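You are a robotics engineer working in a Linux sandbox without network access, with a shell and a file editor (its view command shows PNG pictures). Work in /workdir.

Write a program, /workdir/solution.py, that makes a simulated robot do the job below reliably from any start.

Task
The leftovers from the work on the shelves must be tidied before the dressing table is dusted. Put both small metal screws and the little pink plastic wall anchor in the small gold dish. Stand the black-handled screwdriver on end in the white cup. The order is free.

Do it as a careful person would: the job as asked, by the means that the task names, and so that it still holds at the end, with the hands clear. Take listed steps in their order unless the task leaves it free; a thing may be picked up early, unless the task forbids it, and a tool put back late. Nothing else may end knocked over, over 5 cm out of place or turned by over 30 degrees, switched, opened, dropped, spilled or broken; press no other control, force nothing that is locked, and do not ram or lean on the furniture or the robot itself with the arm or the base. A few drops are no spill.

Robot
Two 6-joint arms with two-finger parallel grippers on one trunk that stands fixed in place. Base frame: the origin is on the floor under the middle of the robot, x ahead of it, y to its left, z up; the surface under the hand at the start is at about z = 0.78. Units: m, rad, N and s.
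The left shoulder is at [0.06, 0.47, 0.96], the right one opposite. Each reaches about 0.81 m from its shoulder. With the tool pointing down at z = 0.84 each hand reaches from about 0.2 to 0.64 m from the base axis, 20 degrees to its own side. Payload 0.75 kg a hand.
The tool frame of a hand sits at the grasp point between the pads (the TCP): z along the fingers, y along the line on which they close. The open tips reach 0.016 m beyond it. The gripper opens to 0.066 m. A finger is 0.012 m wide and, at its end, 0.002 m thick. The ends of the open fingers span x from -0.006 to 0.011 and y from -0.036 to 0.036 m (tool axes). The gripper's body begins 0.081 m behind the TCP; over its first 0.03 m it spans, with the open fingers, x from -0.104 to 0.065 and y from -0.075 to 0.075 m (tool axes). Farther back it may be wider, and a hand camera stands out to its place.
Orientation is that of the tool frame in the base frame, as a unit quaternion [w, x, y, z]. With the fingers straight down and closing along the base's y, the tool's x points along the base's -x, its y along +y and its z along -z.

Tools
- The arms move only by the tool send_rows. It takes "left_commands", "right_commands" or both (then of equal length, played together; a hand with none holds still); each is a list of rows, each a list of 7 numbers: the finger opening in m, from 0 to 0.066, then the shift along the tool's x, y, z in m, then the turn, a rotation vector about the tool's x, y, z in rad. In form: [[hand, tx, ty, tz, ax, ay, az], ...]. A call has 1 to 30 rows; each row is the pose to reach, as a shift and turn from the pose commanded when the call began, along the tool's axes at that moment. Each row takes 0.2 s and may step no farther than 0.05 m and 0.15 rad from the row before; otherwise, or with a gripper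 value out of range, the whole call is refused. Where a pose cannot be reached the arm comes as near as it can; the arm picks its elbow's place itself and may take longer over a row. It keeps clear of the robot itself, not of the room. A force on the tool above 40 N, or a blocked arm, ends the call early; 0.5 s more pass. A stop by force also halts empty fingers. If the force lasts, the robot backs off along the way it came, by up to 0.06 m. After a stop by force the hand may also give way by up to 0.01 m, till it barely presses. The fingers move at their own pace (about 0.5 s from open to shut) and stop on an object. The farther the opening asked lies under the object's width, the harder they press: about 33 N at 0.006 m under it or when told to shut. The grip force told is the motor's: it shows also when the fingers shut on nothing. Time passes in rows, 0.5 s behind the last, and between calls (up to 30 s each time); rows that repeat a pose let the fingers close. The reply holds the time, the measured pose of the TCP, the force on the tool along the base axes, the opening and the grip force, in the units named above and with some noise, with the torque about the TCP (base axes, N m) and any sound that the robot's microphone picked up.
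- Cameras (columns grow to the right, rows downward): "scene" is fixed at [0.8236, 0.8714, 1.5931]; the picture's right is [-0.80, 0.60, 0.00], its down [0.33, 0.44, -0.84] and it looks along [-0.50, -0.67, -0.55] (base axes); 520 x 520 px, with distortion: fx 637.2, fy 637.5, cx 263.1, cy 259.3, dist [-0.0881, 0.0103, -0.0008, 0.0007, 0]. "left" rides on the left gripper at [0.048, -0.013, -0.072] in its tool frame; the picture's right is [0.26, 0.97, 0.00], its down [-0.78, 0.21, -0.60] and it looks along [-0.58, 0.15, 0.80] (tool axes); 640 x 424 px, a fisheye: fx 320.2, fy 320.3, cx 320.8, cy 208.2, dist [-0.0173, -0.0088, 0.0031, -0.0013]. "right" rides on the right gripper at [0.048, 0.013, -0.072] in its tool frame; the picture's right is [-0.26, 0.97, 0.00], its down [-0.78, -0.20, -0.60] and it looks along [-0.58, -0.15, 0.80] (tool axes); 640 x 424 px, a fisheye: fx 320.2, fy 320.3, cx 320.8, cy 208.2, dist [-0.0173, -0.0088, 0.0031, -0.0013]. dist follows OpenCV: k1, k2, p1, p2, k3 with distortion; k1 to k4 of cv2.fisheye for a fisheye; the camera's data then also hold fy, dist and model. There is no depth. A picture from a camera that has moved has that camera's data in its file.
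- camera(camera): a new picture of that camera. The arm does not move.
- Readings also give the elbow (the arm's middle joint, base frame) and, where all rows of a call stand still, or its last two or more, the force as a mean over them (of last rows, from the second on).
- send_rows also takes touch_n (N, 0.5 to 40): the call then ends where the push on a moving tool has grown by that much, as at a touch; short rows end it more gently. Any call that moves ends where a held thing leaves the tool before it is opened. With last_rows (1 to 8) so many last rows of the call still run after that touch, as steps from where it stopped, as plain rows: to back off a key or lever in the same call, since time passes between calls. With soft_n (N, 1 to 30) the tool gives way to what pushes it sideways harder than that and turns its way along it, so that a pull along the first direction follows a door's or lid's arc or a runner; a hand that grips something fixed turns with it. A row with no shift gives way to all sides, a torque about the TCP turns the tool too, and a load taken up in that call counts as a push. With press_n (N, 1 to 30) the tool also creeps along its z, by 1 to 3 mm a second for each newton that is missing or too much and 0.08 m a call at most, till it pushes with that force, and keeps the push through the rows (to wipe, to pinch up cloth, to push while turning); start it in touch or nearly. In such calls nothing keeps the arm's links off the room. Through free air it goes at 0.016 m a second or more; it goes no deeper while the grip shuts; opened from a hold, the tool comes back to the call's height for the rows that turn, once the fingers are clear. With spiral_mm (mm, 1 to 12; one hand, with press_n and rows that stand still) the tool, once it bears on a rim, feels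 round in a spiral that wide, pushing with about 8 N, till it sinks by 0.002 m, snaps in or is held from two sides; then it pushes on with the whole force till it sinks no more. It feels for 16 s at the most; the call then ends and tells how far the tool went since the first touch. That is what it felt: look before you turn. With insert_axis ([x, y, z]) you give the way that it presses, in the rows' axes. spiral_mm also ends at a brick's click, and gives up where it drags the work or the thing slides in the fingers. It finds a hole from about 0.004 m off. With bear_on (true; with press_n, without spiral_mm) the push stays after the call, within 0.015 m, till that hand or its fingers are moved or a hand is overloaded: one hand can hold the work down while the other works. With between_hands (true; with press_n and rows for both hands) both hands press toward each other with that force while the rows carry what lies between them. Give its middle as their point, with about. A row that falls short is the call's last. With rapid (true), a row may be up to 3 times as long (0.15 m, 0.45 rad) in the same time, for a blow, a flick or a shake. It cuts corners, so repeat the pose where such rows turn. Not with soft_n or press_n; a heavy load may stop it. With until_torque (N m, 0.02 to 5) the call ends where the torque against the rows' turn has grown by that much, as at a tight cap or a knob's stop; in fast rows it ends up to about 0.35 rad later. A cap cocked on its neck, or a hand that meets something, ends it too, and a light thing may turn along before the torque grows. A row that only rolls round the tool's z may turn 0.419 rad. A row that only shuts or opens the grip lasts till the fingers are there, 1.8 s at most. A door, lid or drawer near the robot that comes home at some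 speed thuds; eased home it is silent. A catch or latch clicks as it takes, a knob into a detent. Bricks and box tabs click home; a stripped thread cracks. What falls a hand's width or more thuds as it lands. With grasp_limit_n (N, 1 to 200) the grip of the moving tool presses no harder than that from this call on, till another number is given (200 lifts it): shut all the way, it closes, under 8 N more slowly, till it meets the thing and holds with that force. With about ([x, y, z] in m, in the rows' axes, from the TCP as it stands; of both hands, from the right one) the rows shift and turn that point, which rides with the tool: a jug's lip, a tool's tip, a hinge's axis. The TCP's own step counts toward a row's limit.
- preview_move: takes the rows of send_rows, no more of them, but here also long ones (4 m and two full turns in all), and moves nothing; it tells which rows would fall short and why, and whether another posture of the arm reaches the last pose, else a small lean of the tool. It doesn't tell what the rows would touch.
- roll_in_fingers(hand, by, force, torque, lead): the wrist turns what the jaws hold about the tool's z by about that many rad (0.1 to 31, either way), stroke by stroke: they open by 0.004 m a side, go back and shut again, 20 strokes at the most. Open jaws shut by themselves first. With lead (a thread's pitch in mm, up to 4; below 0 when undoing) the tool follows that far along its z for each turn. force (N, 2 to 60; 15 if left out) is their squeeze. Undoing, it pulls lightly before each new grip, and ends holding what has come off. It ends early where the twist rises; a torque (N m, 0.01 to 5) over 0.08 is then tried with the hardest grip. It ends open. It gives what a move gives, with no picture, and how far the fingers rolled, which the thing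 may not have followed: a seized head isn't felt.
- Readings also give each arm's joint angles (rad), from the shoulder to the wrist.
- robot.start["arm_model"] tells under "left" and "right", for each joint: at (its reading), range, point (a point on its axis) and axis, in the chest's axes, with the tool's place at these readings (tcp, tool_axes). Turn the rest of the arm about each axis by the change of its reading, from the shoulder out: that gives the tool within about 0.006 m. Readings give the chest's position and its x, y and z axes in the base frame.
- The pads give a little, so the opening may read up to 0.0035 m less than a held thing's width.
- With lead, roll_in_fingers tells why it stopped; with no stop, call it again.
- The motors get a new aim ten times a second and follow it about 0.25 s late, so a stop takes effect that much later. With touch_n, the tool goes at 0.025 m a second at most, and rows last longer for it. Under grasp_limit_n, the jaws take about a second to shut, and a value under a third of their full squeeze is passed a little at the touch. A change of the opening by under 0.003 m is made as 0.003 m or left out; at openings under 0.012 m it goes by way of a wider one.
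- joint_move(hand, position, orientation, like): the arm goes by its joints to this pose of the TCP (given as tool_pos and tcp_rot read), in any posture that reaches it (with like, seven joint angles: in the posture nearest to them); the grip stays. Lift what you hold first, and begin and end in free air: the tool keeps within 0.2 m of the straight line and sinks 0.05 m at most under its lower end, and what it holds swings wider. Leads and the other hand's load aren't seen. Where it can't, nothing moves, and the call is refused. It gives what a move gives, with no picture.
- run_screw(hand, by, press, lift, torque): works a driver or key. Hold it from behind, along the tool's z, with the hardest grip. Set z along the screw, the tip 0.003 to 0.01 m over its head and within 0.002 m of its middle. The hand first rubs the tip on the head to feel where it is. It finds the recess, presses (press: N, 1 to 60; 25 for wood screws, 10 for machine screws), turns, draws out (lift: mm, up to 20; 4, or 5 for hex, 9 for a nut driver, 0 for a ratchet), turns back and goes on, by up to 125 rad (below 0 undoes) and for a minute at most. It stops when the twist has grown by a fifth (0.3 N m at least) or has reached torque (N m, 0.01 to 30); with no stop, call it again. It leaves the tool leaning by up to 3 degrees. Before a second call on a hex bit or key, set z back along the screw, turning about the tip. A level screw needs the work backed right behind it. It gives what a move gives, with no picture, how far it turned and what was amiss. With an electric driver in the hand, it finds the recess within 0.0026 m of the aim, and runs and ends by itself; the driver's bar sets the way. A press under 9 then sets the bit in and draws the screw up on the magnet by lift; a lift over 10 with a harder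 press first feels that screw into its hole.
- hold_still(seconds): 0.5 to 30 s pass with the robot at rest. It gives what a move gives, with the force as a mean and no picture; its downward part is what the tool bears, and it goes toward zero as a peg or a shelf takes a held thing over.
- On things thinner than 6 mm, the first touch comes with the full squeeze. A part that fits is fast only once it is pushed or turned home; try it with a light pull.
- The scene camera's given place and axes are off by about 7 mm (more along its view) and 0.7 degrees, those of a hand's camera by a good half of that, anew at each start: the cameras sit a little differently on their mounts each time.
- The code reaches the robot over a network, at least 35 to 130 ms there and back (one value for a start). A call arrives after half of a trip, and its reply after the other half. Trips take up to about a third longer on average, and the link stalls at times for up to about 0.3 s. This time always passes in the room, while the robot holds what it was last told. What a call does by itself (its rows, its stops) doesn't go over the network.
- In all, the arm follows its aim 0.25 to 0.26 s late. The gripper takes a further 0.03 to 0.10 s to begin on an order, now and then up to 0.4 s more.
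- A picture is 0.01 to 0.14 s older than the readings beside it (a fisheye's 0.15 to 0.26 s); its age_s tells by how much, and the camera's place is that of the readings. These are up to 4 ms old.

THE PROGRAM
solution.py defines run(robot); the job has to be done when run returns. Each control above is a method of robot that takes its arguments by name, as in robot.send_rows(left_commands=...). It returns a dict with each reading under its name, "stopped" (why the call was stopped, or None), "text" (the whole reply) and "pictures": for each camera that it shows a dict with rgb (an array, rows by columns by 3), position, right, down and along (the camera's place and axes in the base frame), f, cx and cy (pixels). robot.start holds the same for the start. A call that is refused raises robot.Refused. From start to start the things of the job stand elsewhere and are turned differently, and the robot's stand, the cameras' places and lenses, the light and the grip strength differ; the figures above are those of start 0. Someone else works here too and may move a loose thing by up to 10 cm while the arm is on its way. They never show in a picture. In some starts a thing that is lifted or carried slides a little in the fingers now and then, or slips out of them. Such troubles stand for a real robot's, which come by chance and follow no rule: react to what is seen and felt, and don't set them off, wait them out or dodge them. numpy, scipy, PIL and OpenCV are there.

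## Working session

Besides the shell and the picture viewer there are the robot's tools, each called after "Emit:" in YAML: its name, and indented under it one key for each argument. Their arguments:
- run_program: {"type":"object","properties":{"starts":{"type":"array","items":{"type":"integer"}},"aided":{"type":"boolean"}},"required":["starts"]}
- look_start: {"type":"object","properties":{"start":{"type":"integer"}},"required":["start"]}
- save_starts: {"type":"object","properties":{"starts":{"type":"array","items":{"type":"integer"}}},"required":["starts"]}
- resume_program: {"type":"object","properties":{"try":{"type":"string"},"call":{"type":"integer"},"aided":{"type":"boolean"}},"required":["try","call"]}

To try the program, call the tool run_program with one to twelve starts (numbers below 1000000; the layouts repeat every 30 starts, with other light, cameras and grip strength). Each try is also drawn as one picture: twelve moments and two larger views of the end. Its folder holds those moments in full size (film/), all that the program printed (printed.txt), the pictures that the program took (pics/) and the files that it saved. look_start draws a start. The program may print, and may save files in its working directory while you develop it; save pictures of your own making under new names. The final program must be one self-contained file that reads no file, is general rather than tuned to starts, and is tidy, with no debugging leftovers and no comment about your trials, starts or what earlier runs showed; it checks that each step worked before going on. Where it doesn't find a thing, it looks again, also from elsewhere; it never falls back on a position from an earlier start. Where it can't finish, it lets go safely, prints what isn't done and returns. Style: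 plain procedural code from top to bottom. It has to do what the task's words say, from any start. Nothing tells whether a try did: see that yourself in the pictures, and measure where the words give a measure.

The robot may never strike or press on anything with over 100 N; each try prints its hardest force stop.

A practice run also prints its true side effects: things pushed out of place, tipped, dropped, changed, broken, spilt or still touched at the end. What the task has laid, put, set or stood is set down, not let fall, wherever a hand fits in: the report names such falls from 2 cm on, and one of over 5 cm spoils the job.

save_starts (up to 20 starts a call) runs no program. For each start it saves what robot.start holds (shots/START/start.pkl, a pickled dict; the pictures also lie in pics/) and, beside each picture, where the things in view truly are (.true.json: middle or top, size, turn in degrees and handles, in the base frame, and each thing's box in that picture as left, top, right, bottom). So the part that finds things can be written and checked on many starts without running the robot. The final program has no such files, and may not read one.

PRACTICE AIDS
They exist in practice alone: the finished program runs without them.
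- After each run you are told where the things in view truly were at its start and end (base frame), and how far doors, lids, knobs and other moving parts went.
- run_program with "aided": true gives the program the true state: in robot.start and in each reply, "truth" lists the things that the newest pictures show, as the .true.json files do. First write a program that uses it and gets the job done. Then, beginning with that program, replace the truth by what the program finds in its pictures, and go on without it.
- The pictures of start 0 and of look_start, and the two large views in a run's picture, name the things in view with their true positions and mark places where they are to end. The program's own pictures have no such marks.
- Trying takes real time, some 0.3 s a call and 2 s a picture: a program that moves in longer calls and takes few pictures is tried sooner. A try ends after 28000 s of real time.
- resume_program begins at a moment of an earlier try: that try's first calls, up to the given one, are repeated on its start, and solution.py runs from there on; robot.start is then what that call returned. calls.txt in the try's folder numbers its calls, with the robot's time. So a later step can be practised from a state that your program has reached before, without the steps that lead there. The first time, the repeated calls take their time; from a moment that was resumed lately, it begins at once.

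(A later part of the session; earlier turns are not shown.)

View /workdir/view/a.png

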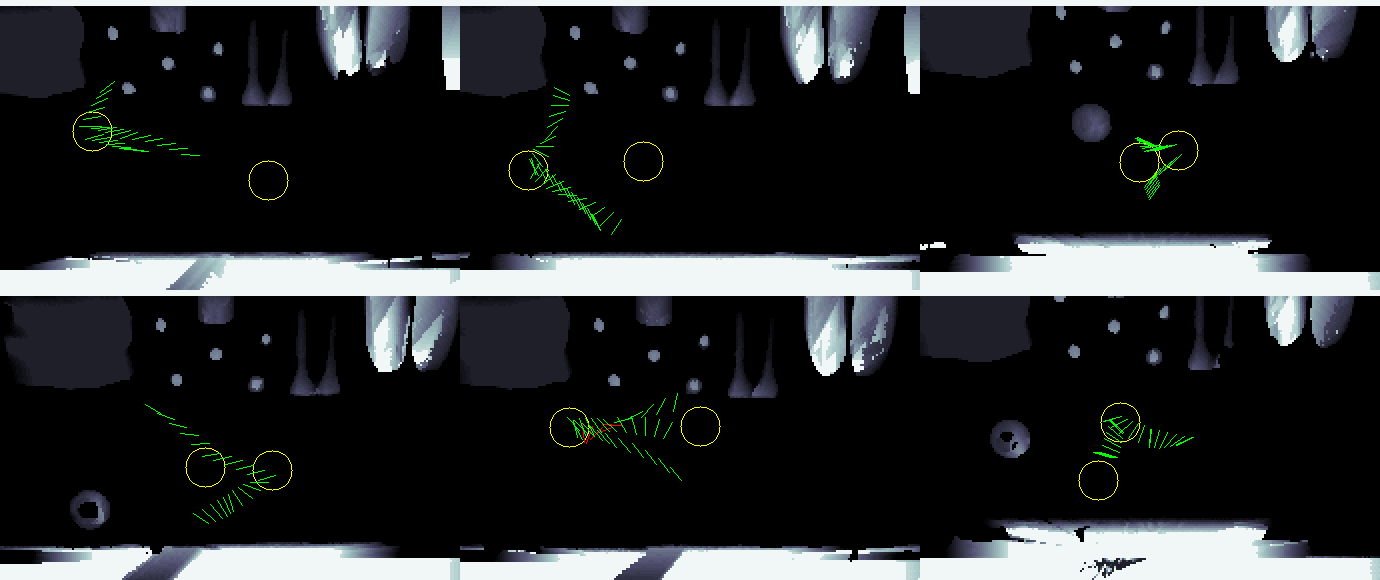

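```bash
cd /workdir && wc -l src/*.py && cat src/10_head.py src/20_motion.py
```

```text
  194 src/10_head.py
  120 src/20_motion.py
  203 src/30_camera.py
  303 src/40_find.py
  111 src/50_map.py
  281 src/60_plan.py
  358 src/70_job.py
 1570 total
"""Put two screws and a wall anchor in the gold dish and stand the screwdriver in the cup.

The hands look over the table, and the program calibrates wrists and cameras from those
pictures. Each thing is then picked with a grasp that keeps clear of its neighbours, and set
down by touch. All lengths are in metres and all angles in radians.
"""
import itertools

import cv2
import numpy as np
from scipy import ndimage
from scipy.optimize import least_squares
from scipy.spatial.transform import Rotation

HANDS = ("left", "right")
TABLE = 0.78
UP = np.array([0.0, 0.0, 1.0])

# The robot.
JOINTS = [0, 1, 3, 4, 5, 6]
PLAY = np.array([0.002, 0.017, 0.0065, 0.002, 0.0025, 0.002])  # how far each joint trails
STRETCHED = 0.85  # the elbow's angle below which the arm is hard to place
OPEN = 0.066
TIP = np.array([0.0025, 0.0, 0.016])  # middle of the fingers' ends, in the tool frame
NO_LOAD = np.zeros((0, 3))
STAND_FRONT, STAND_TOP = 0.18, 0.915

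# Poses of the left hand as x, y, z and yaw, pitch, roll in degrees; the right hand mirrors them.
REST = (0.25, 0.42, 1.08, 0, 0, 0)
SURVEY = ((0.24, 0.30, 1.04, 0, -5, 0), (0.22, 0.06, 1.04, 10, -5, 0),
          (0.32, 0.04, 1.02, -10, 0, 12), (0.43, 0.07, 1.00, 0, 15, 12),
          (0.50, 0.12, 1.00, -90, 12, -15), (0.53, 0.23, 1.00, -125, -5, -15),
          (0.38, 0.33, 1.02, -55, 0, -15), (0.33, 0.06, 1.00, 55, -5, 15))

# The things.
COUNT = {"dish": 1, "cup": 1, "driver": 1, "screw": 2, "anchor": 1}
GOAL = {"screw": "dish", "anchor": "dish", "driver": "cup"}
PART_LENGTH = {"screw": 0.037, "anchor": 0.026}
PART_AXIS = 0.003
DISH_RADIUS, DISH_HEIGHT, DISH_FLOOR_RADIUS, DISH_FLOOR = 0.040, 0.024, 0.023, 0.003
CUP_RADIUS, CUP_BORE, CUP_HEIGHT, CUP_FLOOR = 0.042, 0.0375, 0.105, 0.006
HANDLE_LENGTH, HANDLE_RADIUS = 0.092, 0.0115
DRIVER_AHEAD = 0.132  # from the middle of the handle to the tip
CLOTH_HEIGHT = 0.022

# The part of the table that is searched and mapped: x from, x to, y from, y to.
AREA = (0.14, 0.72, -0.56, 0.52)
EDGE_STRIP = 0.27  # up to this x, what is not table in a picture is taken for its front edge
PIXEL = 0.001
CELL = 0.004
MARGIN = 0.02  # room kept while travelling
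CARRY_HEIGHT, EMPTY_HEIGHT = 0.05, 0.14  # the least heights at which the tool travels


# ---------------------------------------------------------------- geometry

def turn(vector):
    """Rotation matrix (or matrices) of a rotation vector."""
    return Rotation.from_rotvec(vector).as_matrix()


def turn_vector(matrix):
    return Rotation.from_matrix(matrix).as_rotvec()


def unit(vector):
    return vector / np.linalg.norm(vector, axis=-1, keepdims=True)


def heading(yaw):
    return np.stack([np.cos(yaw), np.sin(yaw), 0.0 * yaw], axis=-1)


def at_height(place, height):
    return np.array([place[0], place[1], TABLE + height])


def tool_axes(yaw, pitch=0.0, roll=0.0):
    """Fingers down with the tool's -x along yaw; pitch swings the fingers toward that side."""
    angles = np.stack(np.broadcast_arrays(yaw, np.pi - pitch, roll), axis=-1)
    return Rotation.from_euler("ZYX", angles).as_matrix()


def combinations(*choices):
    """One array for each list of choices, which together hold every combination."""
    return np.array(list(itertools.product(*choices)), float).T


# ---------------------------------------------------------------- the arms

def new_arm(start, hand):
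    model = start["arm_model"][hand]
    chest = np.array(start["chest position"])
    axes = np.array(start["chest axes"]).T
    return {
        "at": np.array(model["at"])[JOINTS],
        "range": np.array(model["range"])[JOINTS],
        "points": np.array(model["point"])[JOINTS] @ axes.T + chest,
        "axes": unit(np.array(model["axis"])[JOINTS] @ axes.T),
        "tcp": axes @ model["tcp"] + chest,
        "tool": Rotation.from_matrix(axes @ np.array(model["tool_axes"]).T).as_matrix(),
        "offsets": np.zeros(6),
        "shift": np.zeros(3),
        "trail": np.zeros(6),
        "opening": OPEN,
        "load": NO_LOAD,
    }


def chain(arm, angles):
    """Tool places, tool axes, joint axes and joint places for rows of joint angles."""
    angles = np.atleast_2d(angles)
    rotation = np.tile(np.eye(3), (len(angles), 1, 1))
    shift = np.zeros((len(angles), 3))
    axes, points = [], []
    for joint, (axis, point) in enumerate(zip(arm["axes"], arm["points"])):
        axes.append(rotation @ axis)
        points.append(rotation @ point + shift)
        rotation = rotation @ turn(np.outer(angles[:, joint] - arm["at"][joint], axis))
        shift = points[-1] - rotation @ point
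    return (rotation @ arm["tcp"] + shift, rotation @ arm["tool"],
            np.stack(axes, axis=1), np.stack(points, axis=1))


def tool_poses(arm, readings):
    """Where the tool really is at these joint readings, by the calibration."""
    places, axes, _, _ = chain(arm, readings + arm["offsets"])
    return places + arm["shift"], axes


def solve(arm, places, axes, near=None):
    """Joint readings for tool poses, and whether each is reached with room to spare."""
    places = np.atleast_2d(places) - arm["shift"]
    axes = np.reshape(axes, (-1, 3, 3))
    if near is None:
        angles = np.tile([arm["at"][0], 0.2, 1.4, 0.0, 1.2, 0.0], (len(places), 1))
        was, goal = arm["tcp"] - arm["points"][0], places - 0.2 * axes[:, :, 2] - arm["points"][0]
        swing = np.arctan2(goal[:, 1], goal[:, 0]) - np.arctan2(was[1], was[0])
        angles[:, 0] += swing * arm["axes"][0, 2]
        _, tool, joint_axes, _ = chain(arm, angles)
        twist = turn_vector(axes @ tool.transpose(0, 2, 1))
        angles[:, 5] += np.sum(twist * joint_axes[:, 5], axis=1)
    else:
        angles = np.broadcast_to(near + arm["offsets"], (len(places), 6)).copy()
    for _ in range(25):
        tcp, tool, joint_axes, points = chain(arm, angles)
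        error = np.hstack([places - tcp, 0.2 * turn_vector(axes @ tool.transpose(0, 2, 1))])
        if np.abs(error).max() < 1e-5:
            break
        jacobian = np.concatenate([np.cross(joint_axes, tcp[:, None] - points),
                                   0.2 * joint_axes], axis=2)
        step = np.linalg.solve(jacobian @ jacobian.transpose(0, 2, 1) + 1e-4 * np.eye(6),
                               jacobian @ error[:, :, None])[:, :, 0]
        angles += step / np.maximum(1.0, np.abs(step).max(axis=1, keepdims=True) / 0.4)
        angles[:, 2] = np.maximum(angles[:, 2], 0.3)
    if near is None:
        flipped = angles[:, 4] < 0
        angles[flipped, 3:] = angles[flipped, 3:] * [1, -1, 1] + [np.pi, 0, np.pi]
        angles[:, 3:] = (angles[:, 3:] + np.pi) % (2 * np.pi) - np.pi
    angles -= arm["offsets"]
    inside = (angles > arm["range"][:, 0] + 0.1) & (angles < arm["range"][:, 1] - 0.1)
    bent = (angles[:, 2] > 0.45) & (angles[:, 4] > 0.3) & (np.abs(angles[:, 3]) < 2.0)
    return angles, (np.abs(error).max(axis=1) < 5e-4) & inside.all(axis=1) & bent


def finger_sections(opening, side):
    """Corners of a finger's cross-sections, from its end to its root, in the tool frame."""
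    sections = []
    for back in np.arange(0.0, 0.1, 0.008):
        half = min(0.005 + 0.36 * back, 0.027)
        inner = opening / 2 + 0.1 * min(back, 0.06)
        outer = opening / 2 + min(0.002 + 0.45 * back, 0.027)
        sections.append([TIP + [x, side * y, -back] for x in (-half, half) for y in (inner, outer)])
    return np.array(sections)


def box_points(low, high, step):
    spans = [np.linspace(a, b, int(np.ceil((b - a) / step)) + 1) for a, b in zip(low, high)]
    return combinations(*spans).T


def finger_points(opening):
    sections = np.vstack([finger_sections(opening, side) for side in (-1, 1)])
    faces = [(1 - part) * sections[:, 1] + part * sections[:, 3] for part in (0.25, 0.5, 0.75)]
    return np.vstack([sections.reshape(-1, 3), *faces])


def body_points():
    """Points that outline the fingers' rail, the camera, the bracket opposite and the wrist."""
    return np.vstack([box_points([-0.03, -0.077, -0.081], [0.03, 0.077, -0.081], 0.016),
                      box_points([-0.03, -0.077, -0.105], [0.03, 0.077, -0.105], 0.031),
                      box_points([0.04, -0.025, -0.1], [0.067, 0.025, -0.07], 0.03),
                      box_points([-0.106, -0.025, -0.14], [-0.05, 0.025, -0.083], 0.029),
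                      box_points([-0.04, -0.04, -0.2], [0.04, 0.04, -0.13], 0.04)])

# ---------------------------------------------------------------- moving

def other(hand):
    return HANDS[hand == "left"]


def joints(world, hand):
    return np.array(world["readings"][hand + "_joint angles"])[JOINTS]


def pose(world, hand):
    places, axes = tool_poses(world["arms"][hand], joints(world, hand))
    return places[0], axes[0]


def send(world, hand, rows):
    """Returns whether the rows ran to their end."""
    robot = world["robot"]
    try:
        world["readings"] = robot.send_rows(**{hand + "_commands": np.array(rows).tolist()})
    except robot.Refused as refusal:
        print("A move was refused:", refusal)
        return False
    return world["readings"]["stopped"] is None


def set_opening(world, hand, opening):
    world["arms"][hand]["opening"] = opening
    send(world, hand, [[opening, 0, 0, 0, 0, 0, 0]] * 3)


def shift_command(world, hand, lead, way, pace):
    """Change the commanded joint angles by lead at once, then by way at pace metres a row."""
    arm = world["arms"][hand]
    start = joints(world, hand) + arm["trail"]
    places, axes, _, _ = chain(arm, start + np.outer(np.linspace(0, 1, 11), way))
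    length = np.linalg.norm(np.diff(places, axis=0), axis=1).max()
    angle = np.linalg.norm(turn_vector(axes[:-1].transpose(0, 2, 1) @ axes[1:]), axis=1).max()
    count = int(np.ceil(10 * max(length / pace, angle / 0.12, 0.01)))
    path = np.vstack([start, start + lead + np.outer(np.linspace(0, 1, count + 1), way)])
    places, axes, _, _ = chain(arm, path)
    for first in range(0, len(path) - 1, 24):
        rows = slice(first + 1, first + 25)
        shifts = (places[rows] - places[first]) @ axes[first]
        turns = turn_vector(axes[first].T @ axes[rows])
        if not send(world, hand, np.c_[np.full(len(shifts), arm["opening"]), shifts, turns]):
            return False
    return True


def stopped_by_friction(world, hand):
    """On a nearly straight arm the joints' friction alone reads as a level force at the limit."""
    return ("force" in str(world["readings"]["stopped"]) and joints(world, hand)[2] < STRETCHED
            and abs(world["readings"][hand + "_force"][2]) < 12.0)


def drive(world, hand, goal, pace=0.035):
    """One move to the goal readings. Each joint is led by the play that friction gives it."""
    arm = world["arms"][hand]
    before = joints(world, hand)
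    way = np.where(np.abs(goal - before) > 0.0012, goal - before, 0.0)
    trail = np.where(way == 0, arm["trail"], np.sign(way) * PLAY)
    finished = shift_command(world, hand, trail - arm["trail"], way, pace)
    moved = joints(world, hand) - before
    arm["trail"] = np.where(np.abs(moved) > 0.0025, np.sign(moved) * PLAY,
                            np.clip(trail + way - moved, -PLAY, PLAY)) * finished
    return finished or stopped_by_friction(world, hand)


def settle(world, hand, goal, tolerance, pace=0.035):
    """Move to the goal readings and correct until the tool is within the tolerance."""
    place, axes = (value[0] for value in tool_poses(world["arms"][hand], goal))
    for attempt in range(7):
        now_place, now_axes = pose(world, hand)
        miss = max(np.linalg.norm(now_place - place),
                   0.08 * np.linalg.norm(turn_vector(now_axes.T @ axes)))
        if miss < tolerance or attempt == 6:
            note("settled", hand, attempt, miss * 1000)
            return miss < tolerance + 0.004
        if not drive(world, hand, goal, pace):
            return False


def go_straight(world, hand, place, axes, tolerance=0.0015, pace=0.012):
    """A short move to a nearby tool pose."""
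    goal, reached = solve(world["arms"][hand], place, axes, joints(world, hand))
    found = tool_poses(world["arms"][hand], goal)[0][0]
    if not reached[0] and np.linalg.norm(found - place) > 0.002:
        return False
    return settle(world, hand, goal[0], tolerance, pace)


def lower_to_touch(world, hand, place, axes, lowest, yielding=False):
    """Creep down over the place until the tool bears on something, or to the height lowest.

    Returns whether it touched, and takes back the push that built up. A touch is a push beyond
    the joints' friction while the tool sinks no more; a yielding load is felt by the push alone.
    """
    arm = world["arms"][hand]
    step = 0.0017
    heights, forces, friction = [pose(world, hand)[0][2]], [0.0], [5.0]
    while heights[-1] > lowest + 0.0007 and len(heights) < 50:
        goal = solve(arm, [place[0], place[1], heights[-1] - step], axes, joints(world, hand))[0][0]
        finished = drive(world, hand, goal)
        heights.append(pose(world, hand)[0][2])
        forces.append(world["readings"][hand + "_force"][2])
        push = np.array(forces[-2:]) - np.median(friction)
        stalled = heights[max(len(heights) - 3, 0)] - heights[-1] < 0.0009
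        if not finished or (push.min() > 3.0 and push[-1] > 5.0 and (stalled or yielding)):
            note("touch", np.round(np.diff(heights) * 1000, 1).tolist(), forces)
            now = joints(world, hand)
            here, here_axes = pose(world, hand)
            eased = solve(arm, here + UP * np.clip(push[-1] / 2500, 0, 0.006), here_axes, now)[0][0]
            shift_command(world, hand, 0.0, eased - now, 0.01)
            return True
        if heights[-2] - heights[-1] > 0.001:
            friction.append(forces[-1])
    note("no touch", np.round(np.diff(heights) * 1000, 1).tolist(), forces)
    return False
```

```bash
cd /workdir && cat src/70_job.py
```

```text
# ---------------------------------------------------------------- keeping track of the things

def known(world, kind):
    return [thing for thing in world["things"] if thing["kind"] == kind]


def forget(world, thing):
    world["things"] = [one for one in world["things"] if one is not thing]


def see_all(view, area=AREA):
    return [one for see in (see_dish, see_cup, see_driver, see_parts) for one in see(view, area)]


def plausible(world, found, things):
    """Whether a thing can be where it seems: within reach, and not on clutter or other things."""
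    kind, place = found["kind"], found["place"]
    if min(np.linalg.norm((place - arm["points"][0])[:2]) for arm in world["arms"].values()) > 0.76:
        return False
    half = {"driver": 0.035, "dish": 0.02, "cup": 0.02}.get(kind, 0.01)
    tops = read_map(world["tops"], place + np.outer(np.linspace(-half, half, 9), heading(found["yaw"])))
    own = 2 * (place[2] - TABLE) if kind in GOAL else place[2] - TABLE
    if "room" in world:
        fits = tops < 0.01
    else:
        fits = (tops < own + 0.025) & (tops >= 0.4 * own - 0.004)
    return fits.mean() > 0.7 and all(
        distance_to(one, at_height(place, 0.006)) > 0.002 for one in things
        if one["kind"] not in PART_LENGTH and one["kind"] != kind)


def take_stock(world, views):
    """Replace what is known of the things by what at least two of these views show."""
    found = gather([one for view in views for one in see_all(view)])
    things = []
    for kind, count in COUNT.items():
        seen = [one for one in found if one["kind"] == kind and len(one["sightings"]) > 1
                and plausible(world, one, things)][:count - world["done"].get(kind, 0)]
        if kind not in GOAL and known(world, kind):
            before = known(world, kind)[0]
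            before["place"] = (seen or [before])[0]["place"]
            seen = [before]
        things += seen
    world["things"] = things
    note("stock", [(t["kind"], len(t["sightings"]), np.round(t["place"][:2], 3).tolist()) for t in things])


def follow(world, view, target):
    """Bring the target's place up to date from one view, and that of anything that has moved.

    Returns how far the target is from where it was thought to be, or None if it is not seen.
    """
    moved = None
    found = [one for one in see_all(view, around(target["place"], 0.2))
             if plausible(world, one, world["things"])]
    pairs = [(np.linalg.norm(one["place"] - thing["place"]), index, number)
             for index, thing in enumerate(world["things"]) for number, one in enumerate(found)
             if one["kind"] == thing["kind"]]
    while pairs:
        distance, index, number = min(pairs)
        pairs = [pair for pair in pairs if pair[1] != index and pair[2] != number]
        thing, one = world["things"][index], found[number]
        if thing is target:
            moved = distance + 0.02 * abs(np.sin(one["yaw"] - thing["yaw"]))
        if thing is target or 0.015 < distance < 0.12:
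            note("follow", thing["kind"], thing is target, one["place"], np.round((one["place"] + view["slack"] - thing["place"]) * 1000, 1), np.degrees(one["yaw"] - thing["yaw"]).round(1))
            reverse = thing["kind"] in PART_LENGTH and np.cos(one["yaw"] - thing["yaw"]) < 0
            thing["place"] = one["place"] + view["slack"] * [1, 1, 0]
            thing["yaw"] = one["yaw"] + np.pi * reverse
    if moved is None:
        note("not seen", target["kind"], [(one["kind"], one["place"].round(3)) for one in found])
    return moved


def look_for(world, hand, thing, distance=0.28):
    """Look at a thing from up to three sides. Returns the view that shows it."""
    views = []
    for _ in range(3):
        goal = plan_view(world, hand, thing["place"], distance, views)
        opening = None if len(world["arms"][hand]["load"]) else OPEN
        if goal is None or not travel(world, hand, goal, opening, 0.02):
            return None
        views.append(look(world, hand))
        if follow(world, views[-1], thing) is not None:
            return views[-1]
        distance += 0.03


def survey(world):
    """Pictures of the whole table by one hand after the other, turned differently each time."""
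    twist = (0.0, 0.6, -0.6)[world["surveys"] % 3]
    world["surveys"] += 1
    views = []
    for hand in HANDS:
        rest(world, other(hand))
        for entry in SURVEY:
            if travel(world, hand, listed_pose(world, hand, entry, twist), OPEN, 0.03):
                views.append(take_picture(world, hand))
    return views


def get_ready(world):
    """Calibrate the arms, find the things and map the clutter. Returns whether that worked."""
    views = survey(world)
    if not calibrate(world, views):
        views += survey(world)
        if not calibrate(world, views):
            return False
    level(world, views)
    world["tops"] = carve(views)
    take_stock(world, views)
    if len(world["things"]) < sum(COUNT.values()):
        take_stock(world, views + [develop(world, view) for view in survey(world)])
    map_clutter(world)
    return True


# ---------------------------------------------------------------- picking and setting down

def holding(world, hand):
    arm = world["arms"][hand]
    return len(arm["load"]) > 0 and world["readings"][hand + "_width"] > arm["least_width"]


def lift(world, hand, rise):
    arm, now = world["arms"][hand], joints(world, hand)
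    goal = raised(arm, now, pose(world, hand)[0][2] - TABLE + rise)
    return goal is not None and drive(world, hand, goal, 0.015)


def let_go(world, hand, extra):
    """Open the fingers by a little more than the load is wide."""
    world["arms"][hand]["load"] = NO_LOAD
    set_opening(world, hand, min(world["readings"][hand + "_width"] + extra, OPEN))


def reckon_dropped(world, hand, thing):
    """Reckon with the load lying on the table right under the hand."""
    arm = world["arms"][hand]
    place, axes = pose(world, hand)
    way = axes @ load_way(arm)
    middle = arm["load"][:8].mean(axis=0)
    thing["place"] = at_height(place + axes @ middle, thing["place"][2] - TABLE)
    thing["yaw"] = np.arctan2(way[1], way[0])
    world["things"].append(thing)


def hover_over(world, hand, thing, least):
    """Come just short of a grasp with the thing in sight. Returns the grasp, or None."""
    confirmed = False
    for _ in range(5):
        plan = plan_grasp(world, hand, thing, least)
        if plan is None or not travel(world, hand, plan[1], plan[0][-1]):
            return None
        moved = follow(world, look(world, hand), thing)
        if moved is None and not confirmed:
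            confirmed = look_for(world, hand, thing) is not None
            if not confirmed:
                forget(world, thing)
                return None
        elif moved is None or moved < 0.007:
            return plan[0]


def pick(world, hand, thing, least):
    """Take the thing off the table. Returns whether the fingers have shut on it."""
    arm = world["arms"][hand]
    grasp = hover_over(world, hand, thing, least)
    if grasp is None:
        return False
    place, axes = grasp_poses(thing, *grasp)
    if (go_straight(world, hand, place - 0.025 * axes[:, 2], axes, 0.002)
            and go_straight(world, hand, place + 0.007 * UP, axes, 0.0015)
            and lower_to_touch(world, hand, place, axes, place[2] - 0.012)):
        here, axes = pose(world, hand)
        note("at grasp", np.round((here - place) * 1000, 1))
        set_opening(world, hand, 0.0)
        note("closed", world["readings"][hand + "_width"], world["readings"][hand + "_grasp_force"])
        if thing["kind"] == "driver":
            arm["least_width"], span = 0.014, np.linspace(-HANDLE_LENGTH / 2, DRIVER_AHEAD, 15)
        else:
            arm["least_width"], span = 0.0008, np.linspace(-0.5, 0.5, 4) * PART_LENGTH[thing["kind"]]
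        line = thing["place"] + np.outer(span, heading(thing["yaw"])) + UP * (here[2] - place[2])
        arm["load"] = (line - here) @ axes * [1, 0, 1]
        if holding(world, hand) and (thing["kind"] != "driver"
                                     or handle_sits_right(arm, look(world, hand))):
            forget(world, thing)
            arm["shift"] = arm["shift"] - UP * np.clip(here[2] - place[2], -0.005, 0.005)
            lift(world, hand, 0.03)
            return True
        let_go(world, hand, grasp[-1])
    lift(world, hand, 0.05)
    return False


def put_in_dish(world, hand, dish):
    """Set the held part down in the dish. Returns whether it was let go there."""
    arm = world["arms"][hand]
    confirmed = False
    for _ in range(5):
        plan = plan_dish(world, hand, dish)
        if plan is None or not carry(world, hand, plan[0]) or not holding(world, hand):
            return False
        moved = follow(world, look(world, hand), dish)
        if moved is None and not confirmed:
            confirmed = look_for(world, hand, dish) is not None
            if not confirmed:
                return False
        elif moved is None or moved < 0.012:
            break
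    else:
        return False
    _, offset, axes = plan
    place = dish["place"] + offset
    if not go_straight(world, hand, place + 0.006 * UP, axes, 0.002):
        return False
    lower_to_touch(world, hand, place, axes, place[2], yielding=True)
    if rim_is_gone(look(world, hand), dish) or not holding(world, hand):
        return False
    dish["contents"].append((offset + arm["load"][[0, -1]] @ axes.T) * [1, 1, 0])
    let_go(world, hand, 0.008)
    lift(world, hand, 0.055)
    return True


def stand_in_cup(world, hand, cup):
    """Lower the held screwdriver, tip first, to the cup's floor. Returns whether it was let go."""
    plan = plan_cup(world, hand, cup)
    if plan is None or not carry(world, hand, plan[0]):
        return False
    view = look(world, hand)
    if rim_is_gone(view, cup):
        follow(world, view, cup)
        return False
    if not (holding(world, hand) and handle_sits_right(world["arms"][hand], view)):
        return False
    _, above, below, axes = plan
    place = cup["place"] + below
    entered = (go_straight(world, hand, cup["place"] + (above + below) / 2, axes, 0.003, 0.02)
               and go_straight(world, hand, place + 0.016 * UP, axes, 0.003))
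    if entered:
        lower_to_touch(world, hand, place, axes, place[2] - 0.004, yielding=True)
    elif holding(world, hand):
        lift(world, hand, 0.13)
        return False
    note("in cup", np.round((pose(world, hand)[0] - place) * 1000, 1))
    look(world, hand)  # DEV
    cup["contents"].append("driver")
    let_go(world, hand, 0.025)
    go_straight(world, hand, pose(world, hand)[0] - 0.06 * axes[:, 2], axes, 0.01)
    lift(world, hand, 0.05)
    return True


def lay_down(world, hand, receiver):
    """Bring the load down onto a free spot of the table, or failing that right where it is."""
    plan = plan_free_spot(world, hand, receiver)
    if plan is None or not carry(world, hand, plan[0]):
        place, axes = pose(world, hand)
        lowest = resting_on(at_height(place, 0.0), axes,
                            np.vstack([finger_points(0.0), world["arms"][hand]["load"]]), TIP)[2]
        plan = None, np.r_[place[:2], lowest], axes
    _, place, axes = plan
    if holding(world, hand) and go_straight(world, hand, place + 0.01 * UP, axes, 0.002):
        lower_to_touch(world, hand, place, axes, place[2] - 0.008, yielding=True)


# ---------------------------------------------------------------- the job

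def nearer_hand(world, thing):
    return min(HANDS, key=lambda hand: np.linalg.norm(thing["place"] - world["arms"][hand]["points"][0]))


def check_goal(world, hand, vessel):
    """Look into the dish or the cup and count what is there."""
    view = look_for(world, hand, vessel, 0.22)
    if view is None:
        return
    counts = count_in_dish(view, vessel) if vessel["kind"] == "dish" else count_in_cup(view, vessel)
    for kind, count in counts.items():
        world["done"][kind] = min(count, COUNT[kind] - len(known(world, kind)))
    if not any(counts.values()):
        vessel["contents"] = []


def next_job(world):
    """The thing to move next, the hand that takes it, and the least room that its grasp has.

    Roomy grasps go first, and those by the hand that also reaches the dish or the cup.
    """
    waiting = [thing for thing in world["things"]
               if thing["kind"] in GOAL and known(world, GOAL[thing["kind"]])]
    waiting.sort(key=lambda thing: (thing["tries"] // 2, thing["kind"] == "driver"))
    for least, direct in ((0.006, True), (0.002, True), (0.002, False), (-0.002, True), (-0.002, False)):
        for thing in waiting:
            hand = nearer_hand(world, known(world, GOAL[thing["kind"]])[0])
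            hand = hand if direct else other(hand)
            if plan_grasp(world, hand, thing, least):
                return thing, hand, min(least, 0.002)


def move_thing(world, thing, hand, least):
    """One try at bringing a thing to its goal, or else to where the other hand can take it."""
    kind, vessel = thing["kind"], known(world, GOAL[thing["kind"]])[0]
    thing["tries"] += 1
    note("====", kind, hand)
    if not rest(world, other(hand)):
        return
    if kind == "driver" and hand == nearer_hand(world, vessel):
        look_for(world, hand, vessel, 0.22)
    if not pick(world, hand, thing, least):
        return
    deliver = stand_in_cup if kind == "driver" else put_in_dish
    for _ in range(3):
        if holding(world, hand) and deliver(world, hand, vessel):
            check_goal(world, hand, vessel)
            return
    if holding(world, hand):
        lay_down(world, hand, nearer_hand(world, vessel))
    note("dropped or laid", holding(world, hand), pose(world, hand)[0])
    reckon_dropped(world, hand, thing)
    let_go(world, hand, 0.016)
    lift(world, hand, 0.05)
    if look_for(world, hand, thing) is None:
        forget(world, thing)
        check_goal(world, hand, vessel)


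def left_to_do(world):
    return [kind for kind in GOAL if world["done"][kind] < COUNT[kind]]


def run(robot):
    world = {"robot": robot, "readings": robot.start, "things": [], "surveys": 0,
             "done": dict.fromkeys(GOAL, 0),
             "arms": {hand: new_arm(robot.start, hand) for hand in HANDS}}
    ready = get_ready(world)
    for _ in range(24):
        if not ready or not left_to_do(world):
            break
        job = next_job(world)
        if job:
            move_thing(world, *job)
        elif world["surveys"] < 5:
            take_stock(world, [develop(world, view) for view in survey(world)])
            for kind in left_to_do(world):
                if known(world, GOAL[kind]) and not known(world, kind):
                    hand = nearer_hand(world, known(world, GOAL[kind])[0])
                    if rest(world, other(hand)):
                        check_goal(world, hand, known(world, GOAL[kind])[0])
        else:
            break
    for hand in HANDS:
        rest(world, hand)
    for kind in left_to_do(world):
        print(f"Not done: {COUNT[kind] - world['done'][kind]} x {kind} not seen in the {GOAL[kind]}.")
```

```bash
cd /workdir && cat src/50_map.py src/60_plan.py
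```

```text
# ---------------------------------------------------------------- what stands in the way

def carve(views):
    """Height of what stands on each cell: the column through which the views see no table."""
    heights = np.arange(1, 36) * CELL
    points = np.stack([grid(AREA, CELL, height) for height in heights], axis=2)
    clear, blocked = np.zeros((2, *points.shape[:3]))
    for view in views:
        colours = cv2.GaussianBlur(view["colours"], (0, 0), 1.0)
        light, _, yellow = tints(colours)
        table = is_table(colours)
        flat = np.dstack([table, table | (light > 0.25) & (yellow < -0.1), view["usable"] > 0])
        flat = cv2.morphologyEx(flat.astype(np.float32), cv2.MORPH_OPEN, disc(5))
        found = sample(flat, project(view, points).reshape(len(points), -1, 2))
        found = found.reshape(points.shape) > 0.5
        seen = found[..., 2] & (unit(view["place"] - points)[..., 2] > 0.3)
        through = np.where(heights > CLOTH_HEIGHT, found[..., 1], found[..., 0])
        clear += seen & through
        blocked += seen & ~through
    solid = ndimage.grey_closing(clear <= 0.2 * blocked, size=(1, 1, 9), mode="nearest")
    tops = np.cumprod(solid, axis=2).sum(axis=2) * CELL
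    tops[-3:] = heights[-1]
    return tops


def cell_of(points):
    return np.moveaxis((points - [AREA[0], AREA[2], TABLE]) / CELL, -1, 0)


def read_map(chart, points):
    return ndimage.map_coordinates(chart, cell_of(points)[:chart.ndim], order=1, mode="nearest")


def map_clutter(world):
    """Take the things of the job out of the carved heights; measure the room round the rest."""
    cells, tops = grid(AREA, CELL, 2 * CELL), world["tops"]
    for thing in world["things"]:
        tops[distance_to(thing, cells) < 0.007] = 0.0
    tops *= ndimage.binary_opening(tops, np.ones((2, 2)))
    world["bare"] = ndimage.distance_transform_edt(tops == 0, sampling=CELL)
    standing = (tops > 0) & (cells[..., 0] > EDGE_STRIP)
    solid = (np.arange(60) * CELL <= tops[..., None]) & standing[..., None]
    world["room"] = ndimage.distance_transform_edt(~solid, sampling=CELL) - CELL


def distance_to_line(points, first, last):
    way = last - first
    along = np.clip((points - first) @ way / (way @ way), 0, 1)
    return np.linalg.norm(points - first - along[..., None] * way, axis=-1)


def distance_to_corner(beside, above):
    return np.hypot(np.maximum(beside, 0), np.maximum(above, 0)) + np.minimum(
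        np.maximum(beside, above), 0)


def distance_to(thing, points):
    kind, place, way = thing["kind"], thing["place"], heading(thing["yaw"])
    if kind in PART_LENGTH:
        half = way * (PART_LENGTH[kind] / 2 - 0.002)
        return distance_to_line(points, place - half, place + half) - 0.004
    if kind == "driver":
        return np.minimum(distance_to_line(points, place - 0.038 * way, place + 0.038 * way) - 0.013,
                          distance_to_line(points, place, place + DRIVER_AHEAD * way) - 0.006)
    beside = np.linalg.norm(points[..., :2] - place[:2], axis=-1)
    above = points[..., 2] - place[2]
    distance = distance_to_corner(beside - (DISH_RADIUS if kind == "dish" else CUP_RADIUS), above)
    if kind == "cup" and thing["contents"]:
        return np.minimum(distance, distance_to_corner(beside - 0.075, np.abs(above - 0.04) - 0.04))
    return distance


def room_at(world, points, ignored=()):
    """Distance from points to the clutter, the robot's stand and the things of the job."""
    room = np.minimum(read_map(world["room"], points),
                      distance_to_corner(points[..., 0] - STAND_FRONT, points[..., 2] - STAND_TOP))
    for thing in world["things"]:
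        if not any(thing is other for other in ignored):
            room = np.minimum(room, distance_to(thing, points))
    return room


def clearance(world, hand, readings, opening, ignored=(), over_table=True):
    """The least room round the hand, its load and the forearm, for each row of readings.

    Unless over_table is set, the fingers and their load may touch the table.
    """
    arm = world["arms"][hand]
    places, axes, _, points = chain(arm, readings + arm["offsets"])
    body = body_points()
    outline = np.vstack([body, finger_points(opening), arm["load"]])
    outline = outline @ axes.transpose(0, 2, 1) + (places + arm["shift"])[:, None]
    forearm = np.linspace(points[:, 3], points[:, 4], 6, axis=1)
    lowest = outline[:, :None if over_table else len(body), 2].min(axis=1)
    return np.min([room_at(world, outline, ignored).min(axis=1), lowest - TABLE,
                   room_at(world, forearm).min(axis=1) - 0.035], axis=0)


def slip_risk(world, places, axes, load):
    """How bad a slip of the load would be at these tool poses.

    It grows with the height, and with clutter or the table's edge near where the load would lie.
    """
    points = load @ axes.transpose(0, 2, 1) + places[:, None]
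    toppling = unit((points[:, :1] - points[:, -1:]) * [1, 1, 0] + 1e-9)
    landing = points[:, -1:] + np.linalg.norm(load - load[-1], axis=1)[:, None] * toppling
    height = np.maximum(points[..., 2].mean(axis=1) - TABLE, 0.01)
    crowding = 1 - read_map(world["bare"], landing).min(axis=1) / (0.03 + 0.45 * height)
    return height * (1 + 12 * np.maximum(crowding, 0) ** 2)


# ---------------------------------------------------------------- planning moves

def raised(arm, readings, height):
    """Readings with the tool lifted to a height and drawn in as the elbow needs it, or None."""
    places, axes = tool_poses(arm, readings)
    rise = TABLE + height - places[0, 2]
    if rise <= 0:
        return readings
    inward = unit((arm["points"][0] - places[0]) * [1, 1, 0])
    ways = UP + np.outer(np.linspace(0, 0.8, 9), inward)
    found, reached = solve(arm, places + rise * ways, np.repeat(axes, len(ways), axis=0), readings)
    bend = np.where(reached, np.minimum(found[:, 2], min(readings[2], STRETCHED)), 0.0)
    return found[bend.argmax()] if reached.any() else None


def spare_room(world, hand, stops, opening):
    """The least room beyond what is needed on a way through the stops.

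    Less than the margin is needed near an end that has less, and a hand that starts inside the
    room kept round something may rise out of it.
    """
    steps = np.vstack([np.linspace(first, last, int(np.abs(last - first).max() / 0.03) + 2)
                       for first, last in zip(stops, stops[1:])])
    room = clearance(world, hand, steps, opening)
    places = tool_poses(world["arms"][hand], steps)[0][:, :2]
    gone, to_go = (np.linalg.norm(places - places[end], axis=1) for end in (0, -1))
    need = np.minimum(room[0] + 0.3 * gone, room[-1] + 0.3 * to_go) - 0.003
    leaving = np.cumprod(room < 0) > 0
    return np.min(np.where(leaving & (gone < 0.02), 0.0, room - np.minimum(need, MARGIN)))


def plan_route(world, hand, goal, opening):
    """The lowest way up, across and down to the goal readings that keeps clear of everything."""
    arm, now = world["arms"][hand], joints(world, hand)
    if clearance(world, hand, goal, opening)[0] < -0.005:
        return None
    best, best_spare = None, -0.012
    for height in np.arange(CARRY_HEIGHT if len(arm["load"]) else EMPTY_HEIGHT, 0.33, 0.02):
        stops = [now, raised(arm, now, height), raised(arm, goal, height), goal]
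        if stops[1] is None or stops[2] is None:
            continue
        spare = spare_room(world, hand, stops, opening)
        if spare > best_spare + 0.001:
            best, best_spare = stops[1:], spare
        if best_spare >= -0.001:
            break
    note("route", hand, height, best_spare, clearance(world, hand, np.array([now, goal]), opening))
    return best


def plan_stop(world, hand, goal):
    """A low stop on the way to the goal readings, chosen so that a slip would do least harm."""
    arm, now = world["arms"][hand], joints(world, hand)
    low = raised(arm, now, CARRY_HEIGHT)
    if low is None:
        return None
    (place, end), (axes, end_axes) = tool_poses(arm, np.array([low, goal]))
    x, y, yaw = combinations(np.arange(0.24, 0.52, 0.03), np.arange(-0.42, 0.43, 0.04),
                             np.radians(range(-100, 101, 20)))
    places, axes = np.c_[x, y, np.full_like(x, place[2])], turn(np.outer(yaw, UP)) @ axes
    stops, reached = solve(arm, places, axes, low)
    rise = max((end + end_axes @ arm["load"][-1])[2] - place[2], 0.0)
    highs, also = solve(arm, places + rise * UP, axes, stops)
    keep = reached & also & (highs[:, 2] > STRETCHED)
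    ways = np.stack(np.broadcast_arrays(low, stops, highs, goal), axis=1)[keep]
    steps = np.linspace(ways[:, :-1], ways[:, 1:], 7, axis=2).reshape(-1, 6)
    places, axes = tool_poses(arm, steps)
    ends = (arm["load"][[0, -1]] @ axes.transpose(0, 2, 1) + places[:, None]).reshape(-1, 21, 2, 3)
    lengths = np.linalg.norm(np.diff(ends, axis=1), axis=3).mean(axis=2)
    risks = slip_risk(world, places, axes, arm["load"]).reshape(-1, 21)
    costs = np.sum(lengths * (risks[:, 1:] + risks[:, :-1]), axis=1)
    for index in np.argsort(costs)[:150]:
        if (clearance(world, hand, ways[index, 1:3], 0.025).min() > MARGIN
                and spare_room(world, hand, [now, *ways[index, :2]], 0.025) > -0.001):
            note("stop", tool_poses(arm, ways[index, 1])[0][0], np.degrees(yaw[keep][index]), costs[index], costs.min())
            return ways[index, 1]


def travel(world, hand, goal, opening=None, tolerance=0.004):
    """Go to the goal readings: low with a load, and above everything with an empty hand.

    Before the table is mapped, the hands only move between poses high above it.
    """
    arm = world["arms"][hand]
    if "room" not in world:
        return drive(world, hand, goal)
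    route = plan_route(world, hand, goal, max(opening or 0.0, world["readings"][hand + "_width"]))
    if route is None:
        return False
    up, over, goal = route
    pace = 0.025 if len(arm["load"]) else 0.035
    if not settle(world, hand, up, 0.007, 0.02):
        return False
    if opening is not None:
        arm["opening"] = opening
    if np.abs(goal - over).max() < 0.002:
        return settle(world, hand, goal, tolerance, pace)
    return settle(world, hand, over, 0.005, pace) and settle(world, hand, goal, tolerance, 0.02)


def carry(world, hand, goal):
    """Travel with a load; from afar by way of a low stop over bare table."""
    places = tool_poses(world["arms"][hand], np.array([joints(world, hand), goal]))[0]
    if places[0, 2] < TABLE + 2 * CARRY_HEIGHT and np.linalg.norm(places[1] - places[0]) > 0.12:
        stop = plan_stop(world, hand, goal)
        if stop is not None and not travel(world, hand, stop, tolerance=0.012):
            return False
    return travel(world, hand, goal)


def listed_pose(world, hand, entry, twist=0.0):
    """Readings for one of the listed poses, with the hand twisted about its own axis."""
    side = 1 if hand == "left" else -1
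    x, y, z, yaw, pitch, roll = entry
    axes = tool_axes(*np.radians([side * yaw, pitch, side * roll])) @ turn(UP * twist)
    return solve(world["arms"][hand], [x, side * y, z], axes)[0][0]


def rest(world, hand):
    goal = listed_pose(world, hand, REST)
    return np.abs(goal - joints(world, hand)).max() < 0.08 or travel(world, hand, goal, OPEN, 0.03)


def best_choice(world, hand, stages, axes, costs, opening, ignored, least, wanted):
    """Choose among ways to pass a few tool places (the stages) with fixed tool axes.

    Returns the index and the readings at each stage of the cheapest way that is within reach
    and has the least room asked; less room than wanted adds to the cost. Else None.
    """
    arm = world["arms"][hand]
    readings, reached = solve(arm, stages[0], axes)
    index, readings = np.flatnonzero(reached), readings[None, reached]
    for places in stages[1:]:
        if len(index):
            more, reached = solve(arm, places[index], axes[index], readings[-1])
            index, readings = index[reached], np.vstack([readings, more[None]])[:, reached]
    if not len(index):
        return None
    turning = np.abs(readings[0] - joints(world, hand)).max(axis=1)
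    strain = np.maximum(STRETCHED - readings[:, :, 2:5:2].min(axis=0), 0) / [0.15, 0.35]
    costs = costs[index] + 0.2 * turning + np.sum(strain ** 2, axis=1)
    best, best_cost = None, np.inf
    for batch in np.array_split(np.argsort(costs), len(costs) // 60 + 1):
        if costs[batch[0]] > best_cost:
            break
        room = np.min([clearance(world, hand, stage[batch], opening, ignored, over_table=False)
                       for stage in readings], axis=0)
        total = costs[batch] + 8 * (np.maximum(wanted - room, 0) / (wanted - least)) ** 2
        total[room < least] = np.inf
        if total.min() < best_cost:
            best, best_cost = batch[total.argmin()], total.min()
            best_room = room[total.argmin()]
    note("choice", hand, len(index), best_cost, None if best is None else best_room)
    return None if best is None else (index[best], readings[:, best])


def resting_on(spots, axes, points, middle):
    """Tool places that put the tool's point middle over the spots and the lowest point on them."""
    places = spots - axes @ middle
    places[..., 2] = spots[..., 2] - (axes[..., 2, :] @ points.T).min(axis=-1)
    return places


# ---------------------------------------------------------------- planning grasps and set-downs

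def grasp_poses(thing, skew, pitch, roll, along, opening):
    """Tool poses with the open fingertips on the table at either side of the thing."""
    axes = tool_axes(thing["yaw"] + skew, pitch, roll)
    spots = at_height(thing["place"], 0.0) + np.multiply.outer(along, heading(thing["yaw"]))
    depth = 0.008 if thing["kind"] == "driver" else 0.001
    return resting_on(spots, axes, finger_points(opening), TIP - depth * UP), axes


def plan_grasp(world, hand, thing, least):
    """The grasp's skew, pitch, roll, place along the thing and opening, and where to hover."""
    if thing["kind"] == "driver":
        opening, hover = 0.042, np.array([0.0, 0.0, -0.06])
        flip, skew, pitch, roll, along = combinations(
            (0, 180), (0, -6, 6), range(-30, 41, 5), (0, -5, 5, -9, 9), (-0.012, -0.004, -0.02))
        tipward = np.where(flip, -pitch, pitch)
        costs = (((tipward - 30) / 20) ** 2 + flip / 60 + (skew / 3) ** 2 + (roll / 7) ** 2
                 + 60 * np.abs(along + 0.012))
    else:
        opening, hover = 0.021, np.array([-0.008, 0.0, -0.06])
        flip, skew, pitch, roll, along = combinations(
            (0, 180), (0, -10, 10, -20, 20, -30, 30), range(-32, 49, 8), (0, -5, 5), (0, -0.005, 0.005))
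        costs = ((pitch / 22) ** 2 + (skew / 14) ** 2 + np.abs(pitch * skew) / 120 + (roll / 4) ** 2
                 + 150 * np.abs(along))
    grasps = np.array([*np.radians([flip + skew, pitch, roll]), along])
    places, axes = grasp_poses(thing, *grasps, opening)
    stages = [places + part * axes @ hover for part in (1.0, 0.6, 0.3, 0.0)]
    choice = best_choice(world, hand, stages, axes, costs, opening, [thing], least, 0.016)
    if choice:
        note("grasp", hand, thing["kind"], np.degrees(grasps[:3, choice[0]]), along[choice[0]])
        return (*grasps[:, choice[0]], opening), choice[1][0]


def load_way(arm):
    """The way along the held thing, in the tool frame; for the screwdriver, toward its tip."""
    return unit(arm["load"][-1] - arm["load"][0])


def plan_dish(world, hand, dish):
    """Where to hover, and the tool's place relative to the dish and its axes to let go."""
    arm = world["arms"][hand]
    way = load_way(arm)
    yaw, pitch, slot = combinations(np.radians(range(0, 360, 15)), np.radians(range(-24, 25, 6)),
                                    (-0.011, 0.0, 0.011))
    axes = tool_axes(yaw, pitch)
    spots = slot[:, None] * heading(yaw + np.pi / 2)
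    costs = (np.arcsin(axes[:, 2] @ way) / 0.2) ** 2 + (pitch / 0.4) ** 2 + (slot == 0)
    for first, last in dish["contents"]:
        parts = spots[:, None] + np.linspace(-0.015, 0.015, 5)[:, None] * heading(yaw)[:, None]
        costs += 25 * np.maximum(1 - distance_to_line(parts, first, last).min(axis=1) / 0.014, 0) ** 2
    gap = 0.006 if dish["contents"] else 0.002
    offsets = resting_on(spots + UP * (DISH_FLOOR - DISH_HEIGHT + gap), axes,
                         np.vstack([finger_points(0.0), arm["load"]]), arm["load"].mean(axis=0))
    stages = [dish["place"] + offsets - back * axes[:, :, 2] for back in (0.046, 0.02, 0.0)]
    choice = best_choice(world, hand, stages, axes, costs, 0.016, [dish], 0.002, 0.02)
    if choice:
        note("dish plan", np.degrees([yaw[choice[0]], pitch[choice[0]]]), slot[choice[0]])
        return choice[1][0], offsets[choice[0]], axes[choice[0]]


def plan_cup(world, hand, cup):
    """Where to wait, and the tool's places relative to the cup above it and at its floor.

    The screwdriver goes in leaning away from the hand, nearly as it will stand.
    """
    arm = world["arms"][hand]
    way, tip = load_way(arm), arm["load"][-1]
    yaw, lean = combinations(np.radians(range(0, 360, 10)), np.radians((20, 15, 10, 5)))
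    side = np.sign(way[0])
    axes = tool_axes(yaw, side * (np.pi / 2 - lean - np.arcsin(way[2])))
    away = side * heading(yaw)
    depth = CUP_HEIGHT - CUP_FLOOR
    above = 0.035 * UP - axes @ tip
    below = away * (0.022 - depth * np.tan(lean))[:, None] - depth * UP - axes @ tip
    stages = [cup["place"] + offset for offset in (above, (above + below) / 2, below,
                                                   below - 0.05 * axes[:, :, 2])]
    costs = (np.radians(20) - lean) / 0.1 + 3 * slip_risk(world, stages[0], axes, arm["load"])
    rim_room = distance_to(cup, stages[2][:, None] + body_points() @ axes.transpose(0, 2, 1))
    costs[rim_room.min(axis=1) < 0.008] = np.inf
    choice = best_choice(world, hand, stages, axes, costs, 0.05, [cup], 0.004, 0.03)
    if choice:
        note("cup plan", np.degrees([yaw[choice[0]], lean[choice[0]]]), choice[1][2])
        return choice[1][0], above[choice[0]], below[choice[0]], axes[choice[0]]


def plan_free_spot(world, hand, receiver):
    """Where to hover and the tool pose to lay the load on a free spot, handy for the receiver."""
    arm = world["arms"][hand]
    way = load_way(arm)
    x, y, yaw = combinations(np.arange(0.3, 0.5, 0.03), np.arange(-0.3, 0.31, 0.04),
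                             np.radians(range(0, 360, 30)))
    axes = tool_axes(yaw, -np.sign(way[0]) * np.arcsin(way[2]))
    spots = np.c_[x, y, np.full_like(x, TABLE)]
    places = resting_on(spots, axes, finger_points(0.0), TIP)
    wrists = spots - 0.08 * axes @ way - world["arms"][receiver]["points"][0]
    costs = 40 * np.abs(np.linalg.norm(wrists[:, :2], axis=1) - 0.42)
    choice = best_choice(world, hand, [places + 0.04 * UP, places], axes, costs, 0.045, [], 0.003, 0.04)
    if choice:
        return choice[1][0], places[choice[0]], axes[choice[0]]


def plan_view(world, hand, place, distance, avoided):
    """Readings from which the place shows between the fingertips, other than the ways avoided."""
    arm = world["arms"][hand]
    yaw, pitch, roll = combinations(np.radians(range(0, 360, 20)), np.radians(range(-30, 46, 15)),
                                    np.radians((-20, 0, 20)))
    axes = tool_axes(yaw, pitch, roll)
    sight = axes @ unit(TIP + [0.024 if len(arm["load"]) else 0.01, 0, 0] - arm["camera_place"])
    costs = 8 * (1 + sight[:, 2])
    for view in avoided:
        costs += 6 * np.maximum(axes[:, :, 0] @ view["axes"] @ arm["camera_axes"][0], 0)
    places = place - distance * sight - axes @ arm["camera_place"]
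    choice = best_choice(world, hand, [places], axes, costs, OPEN, [], MARGIN, 2 * MARGIN)
    if choice:
        return choice[1][0]
```

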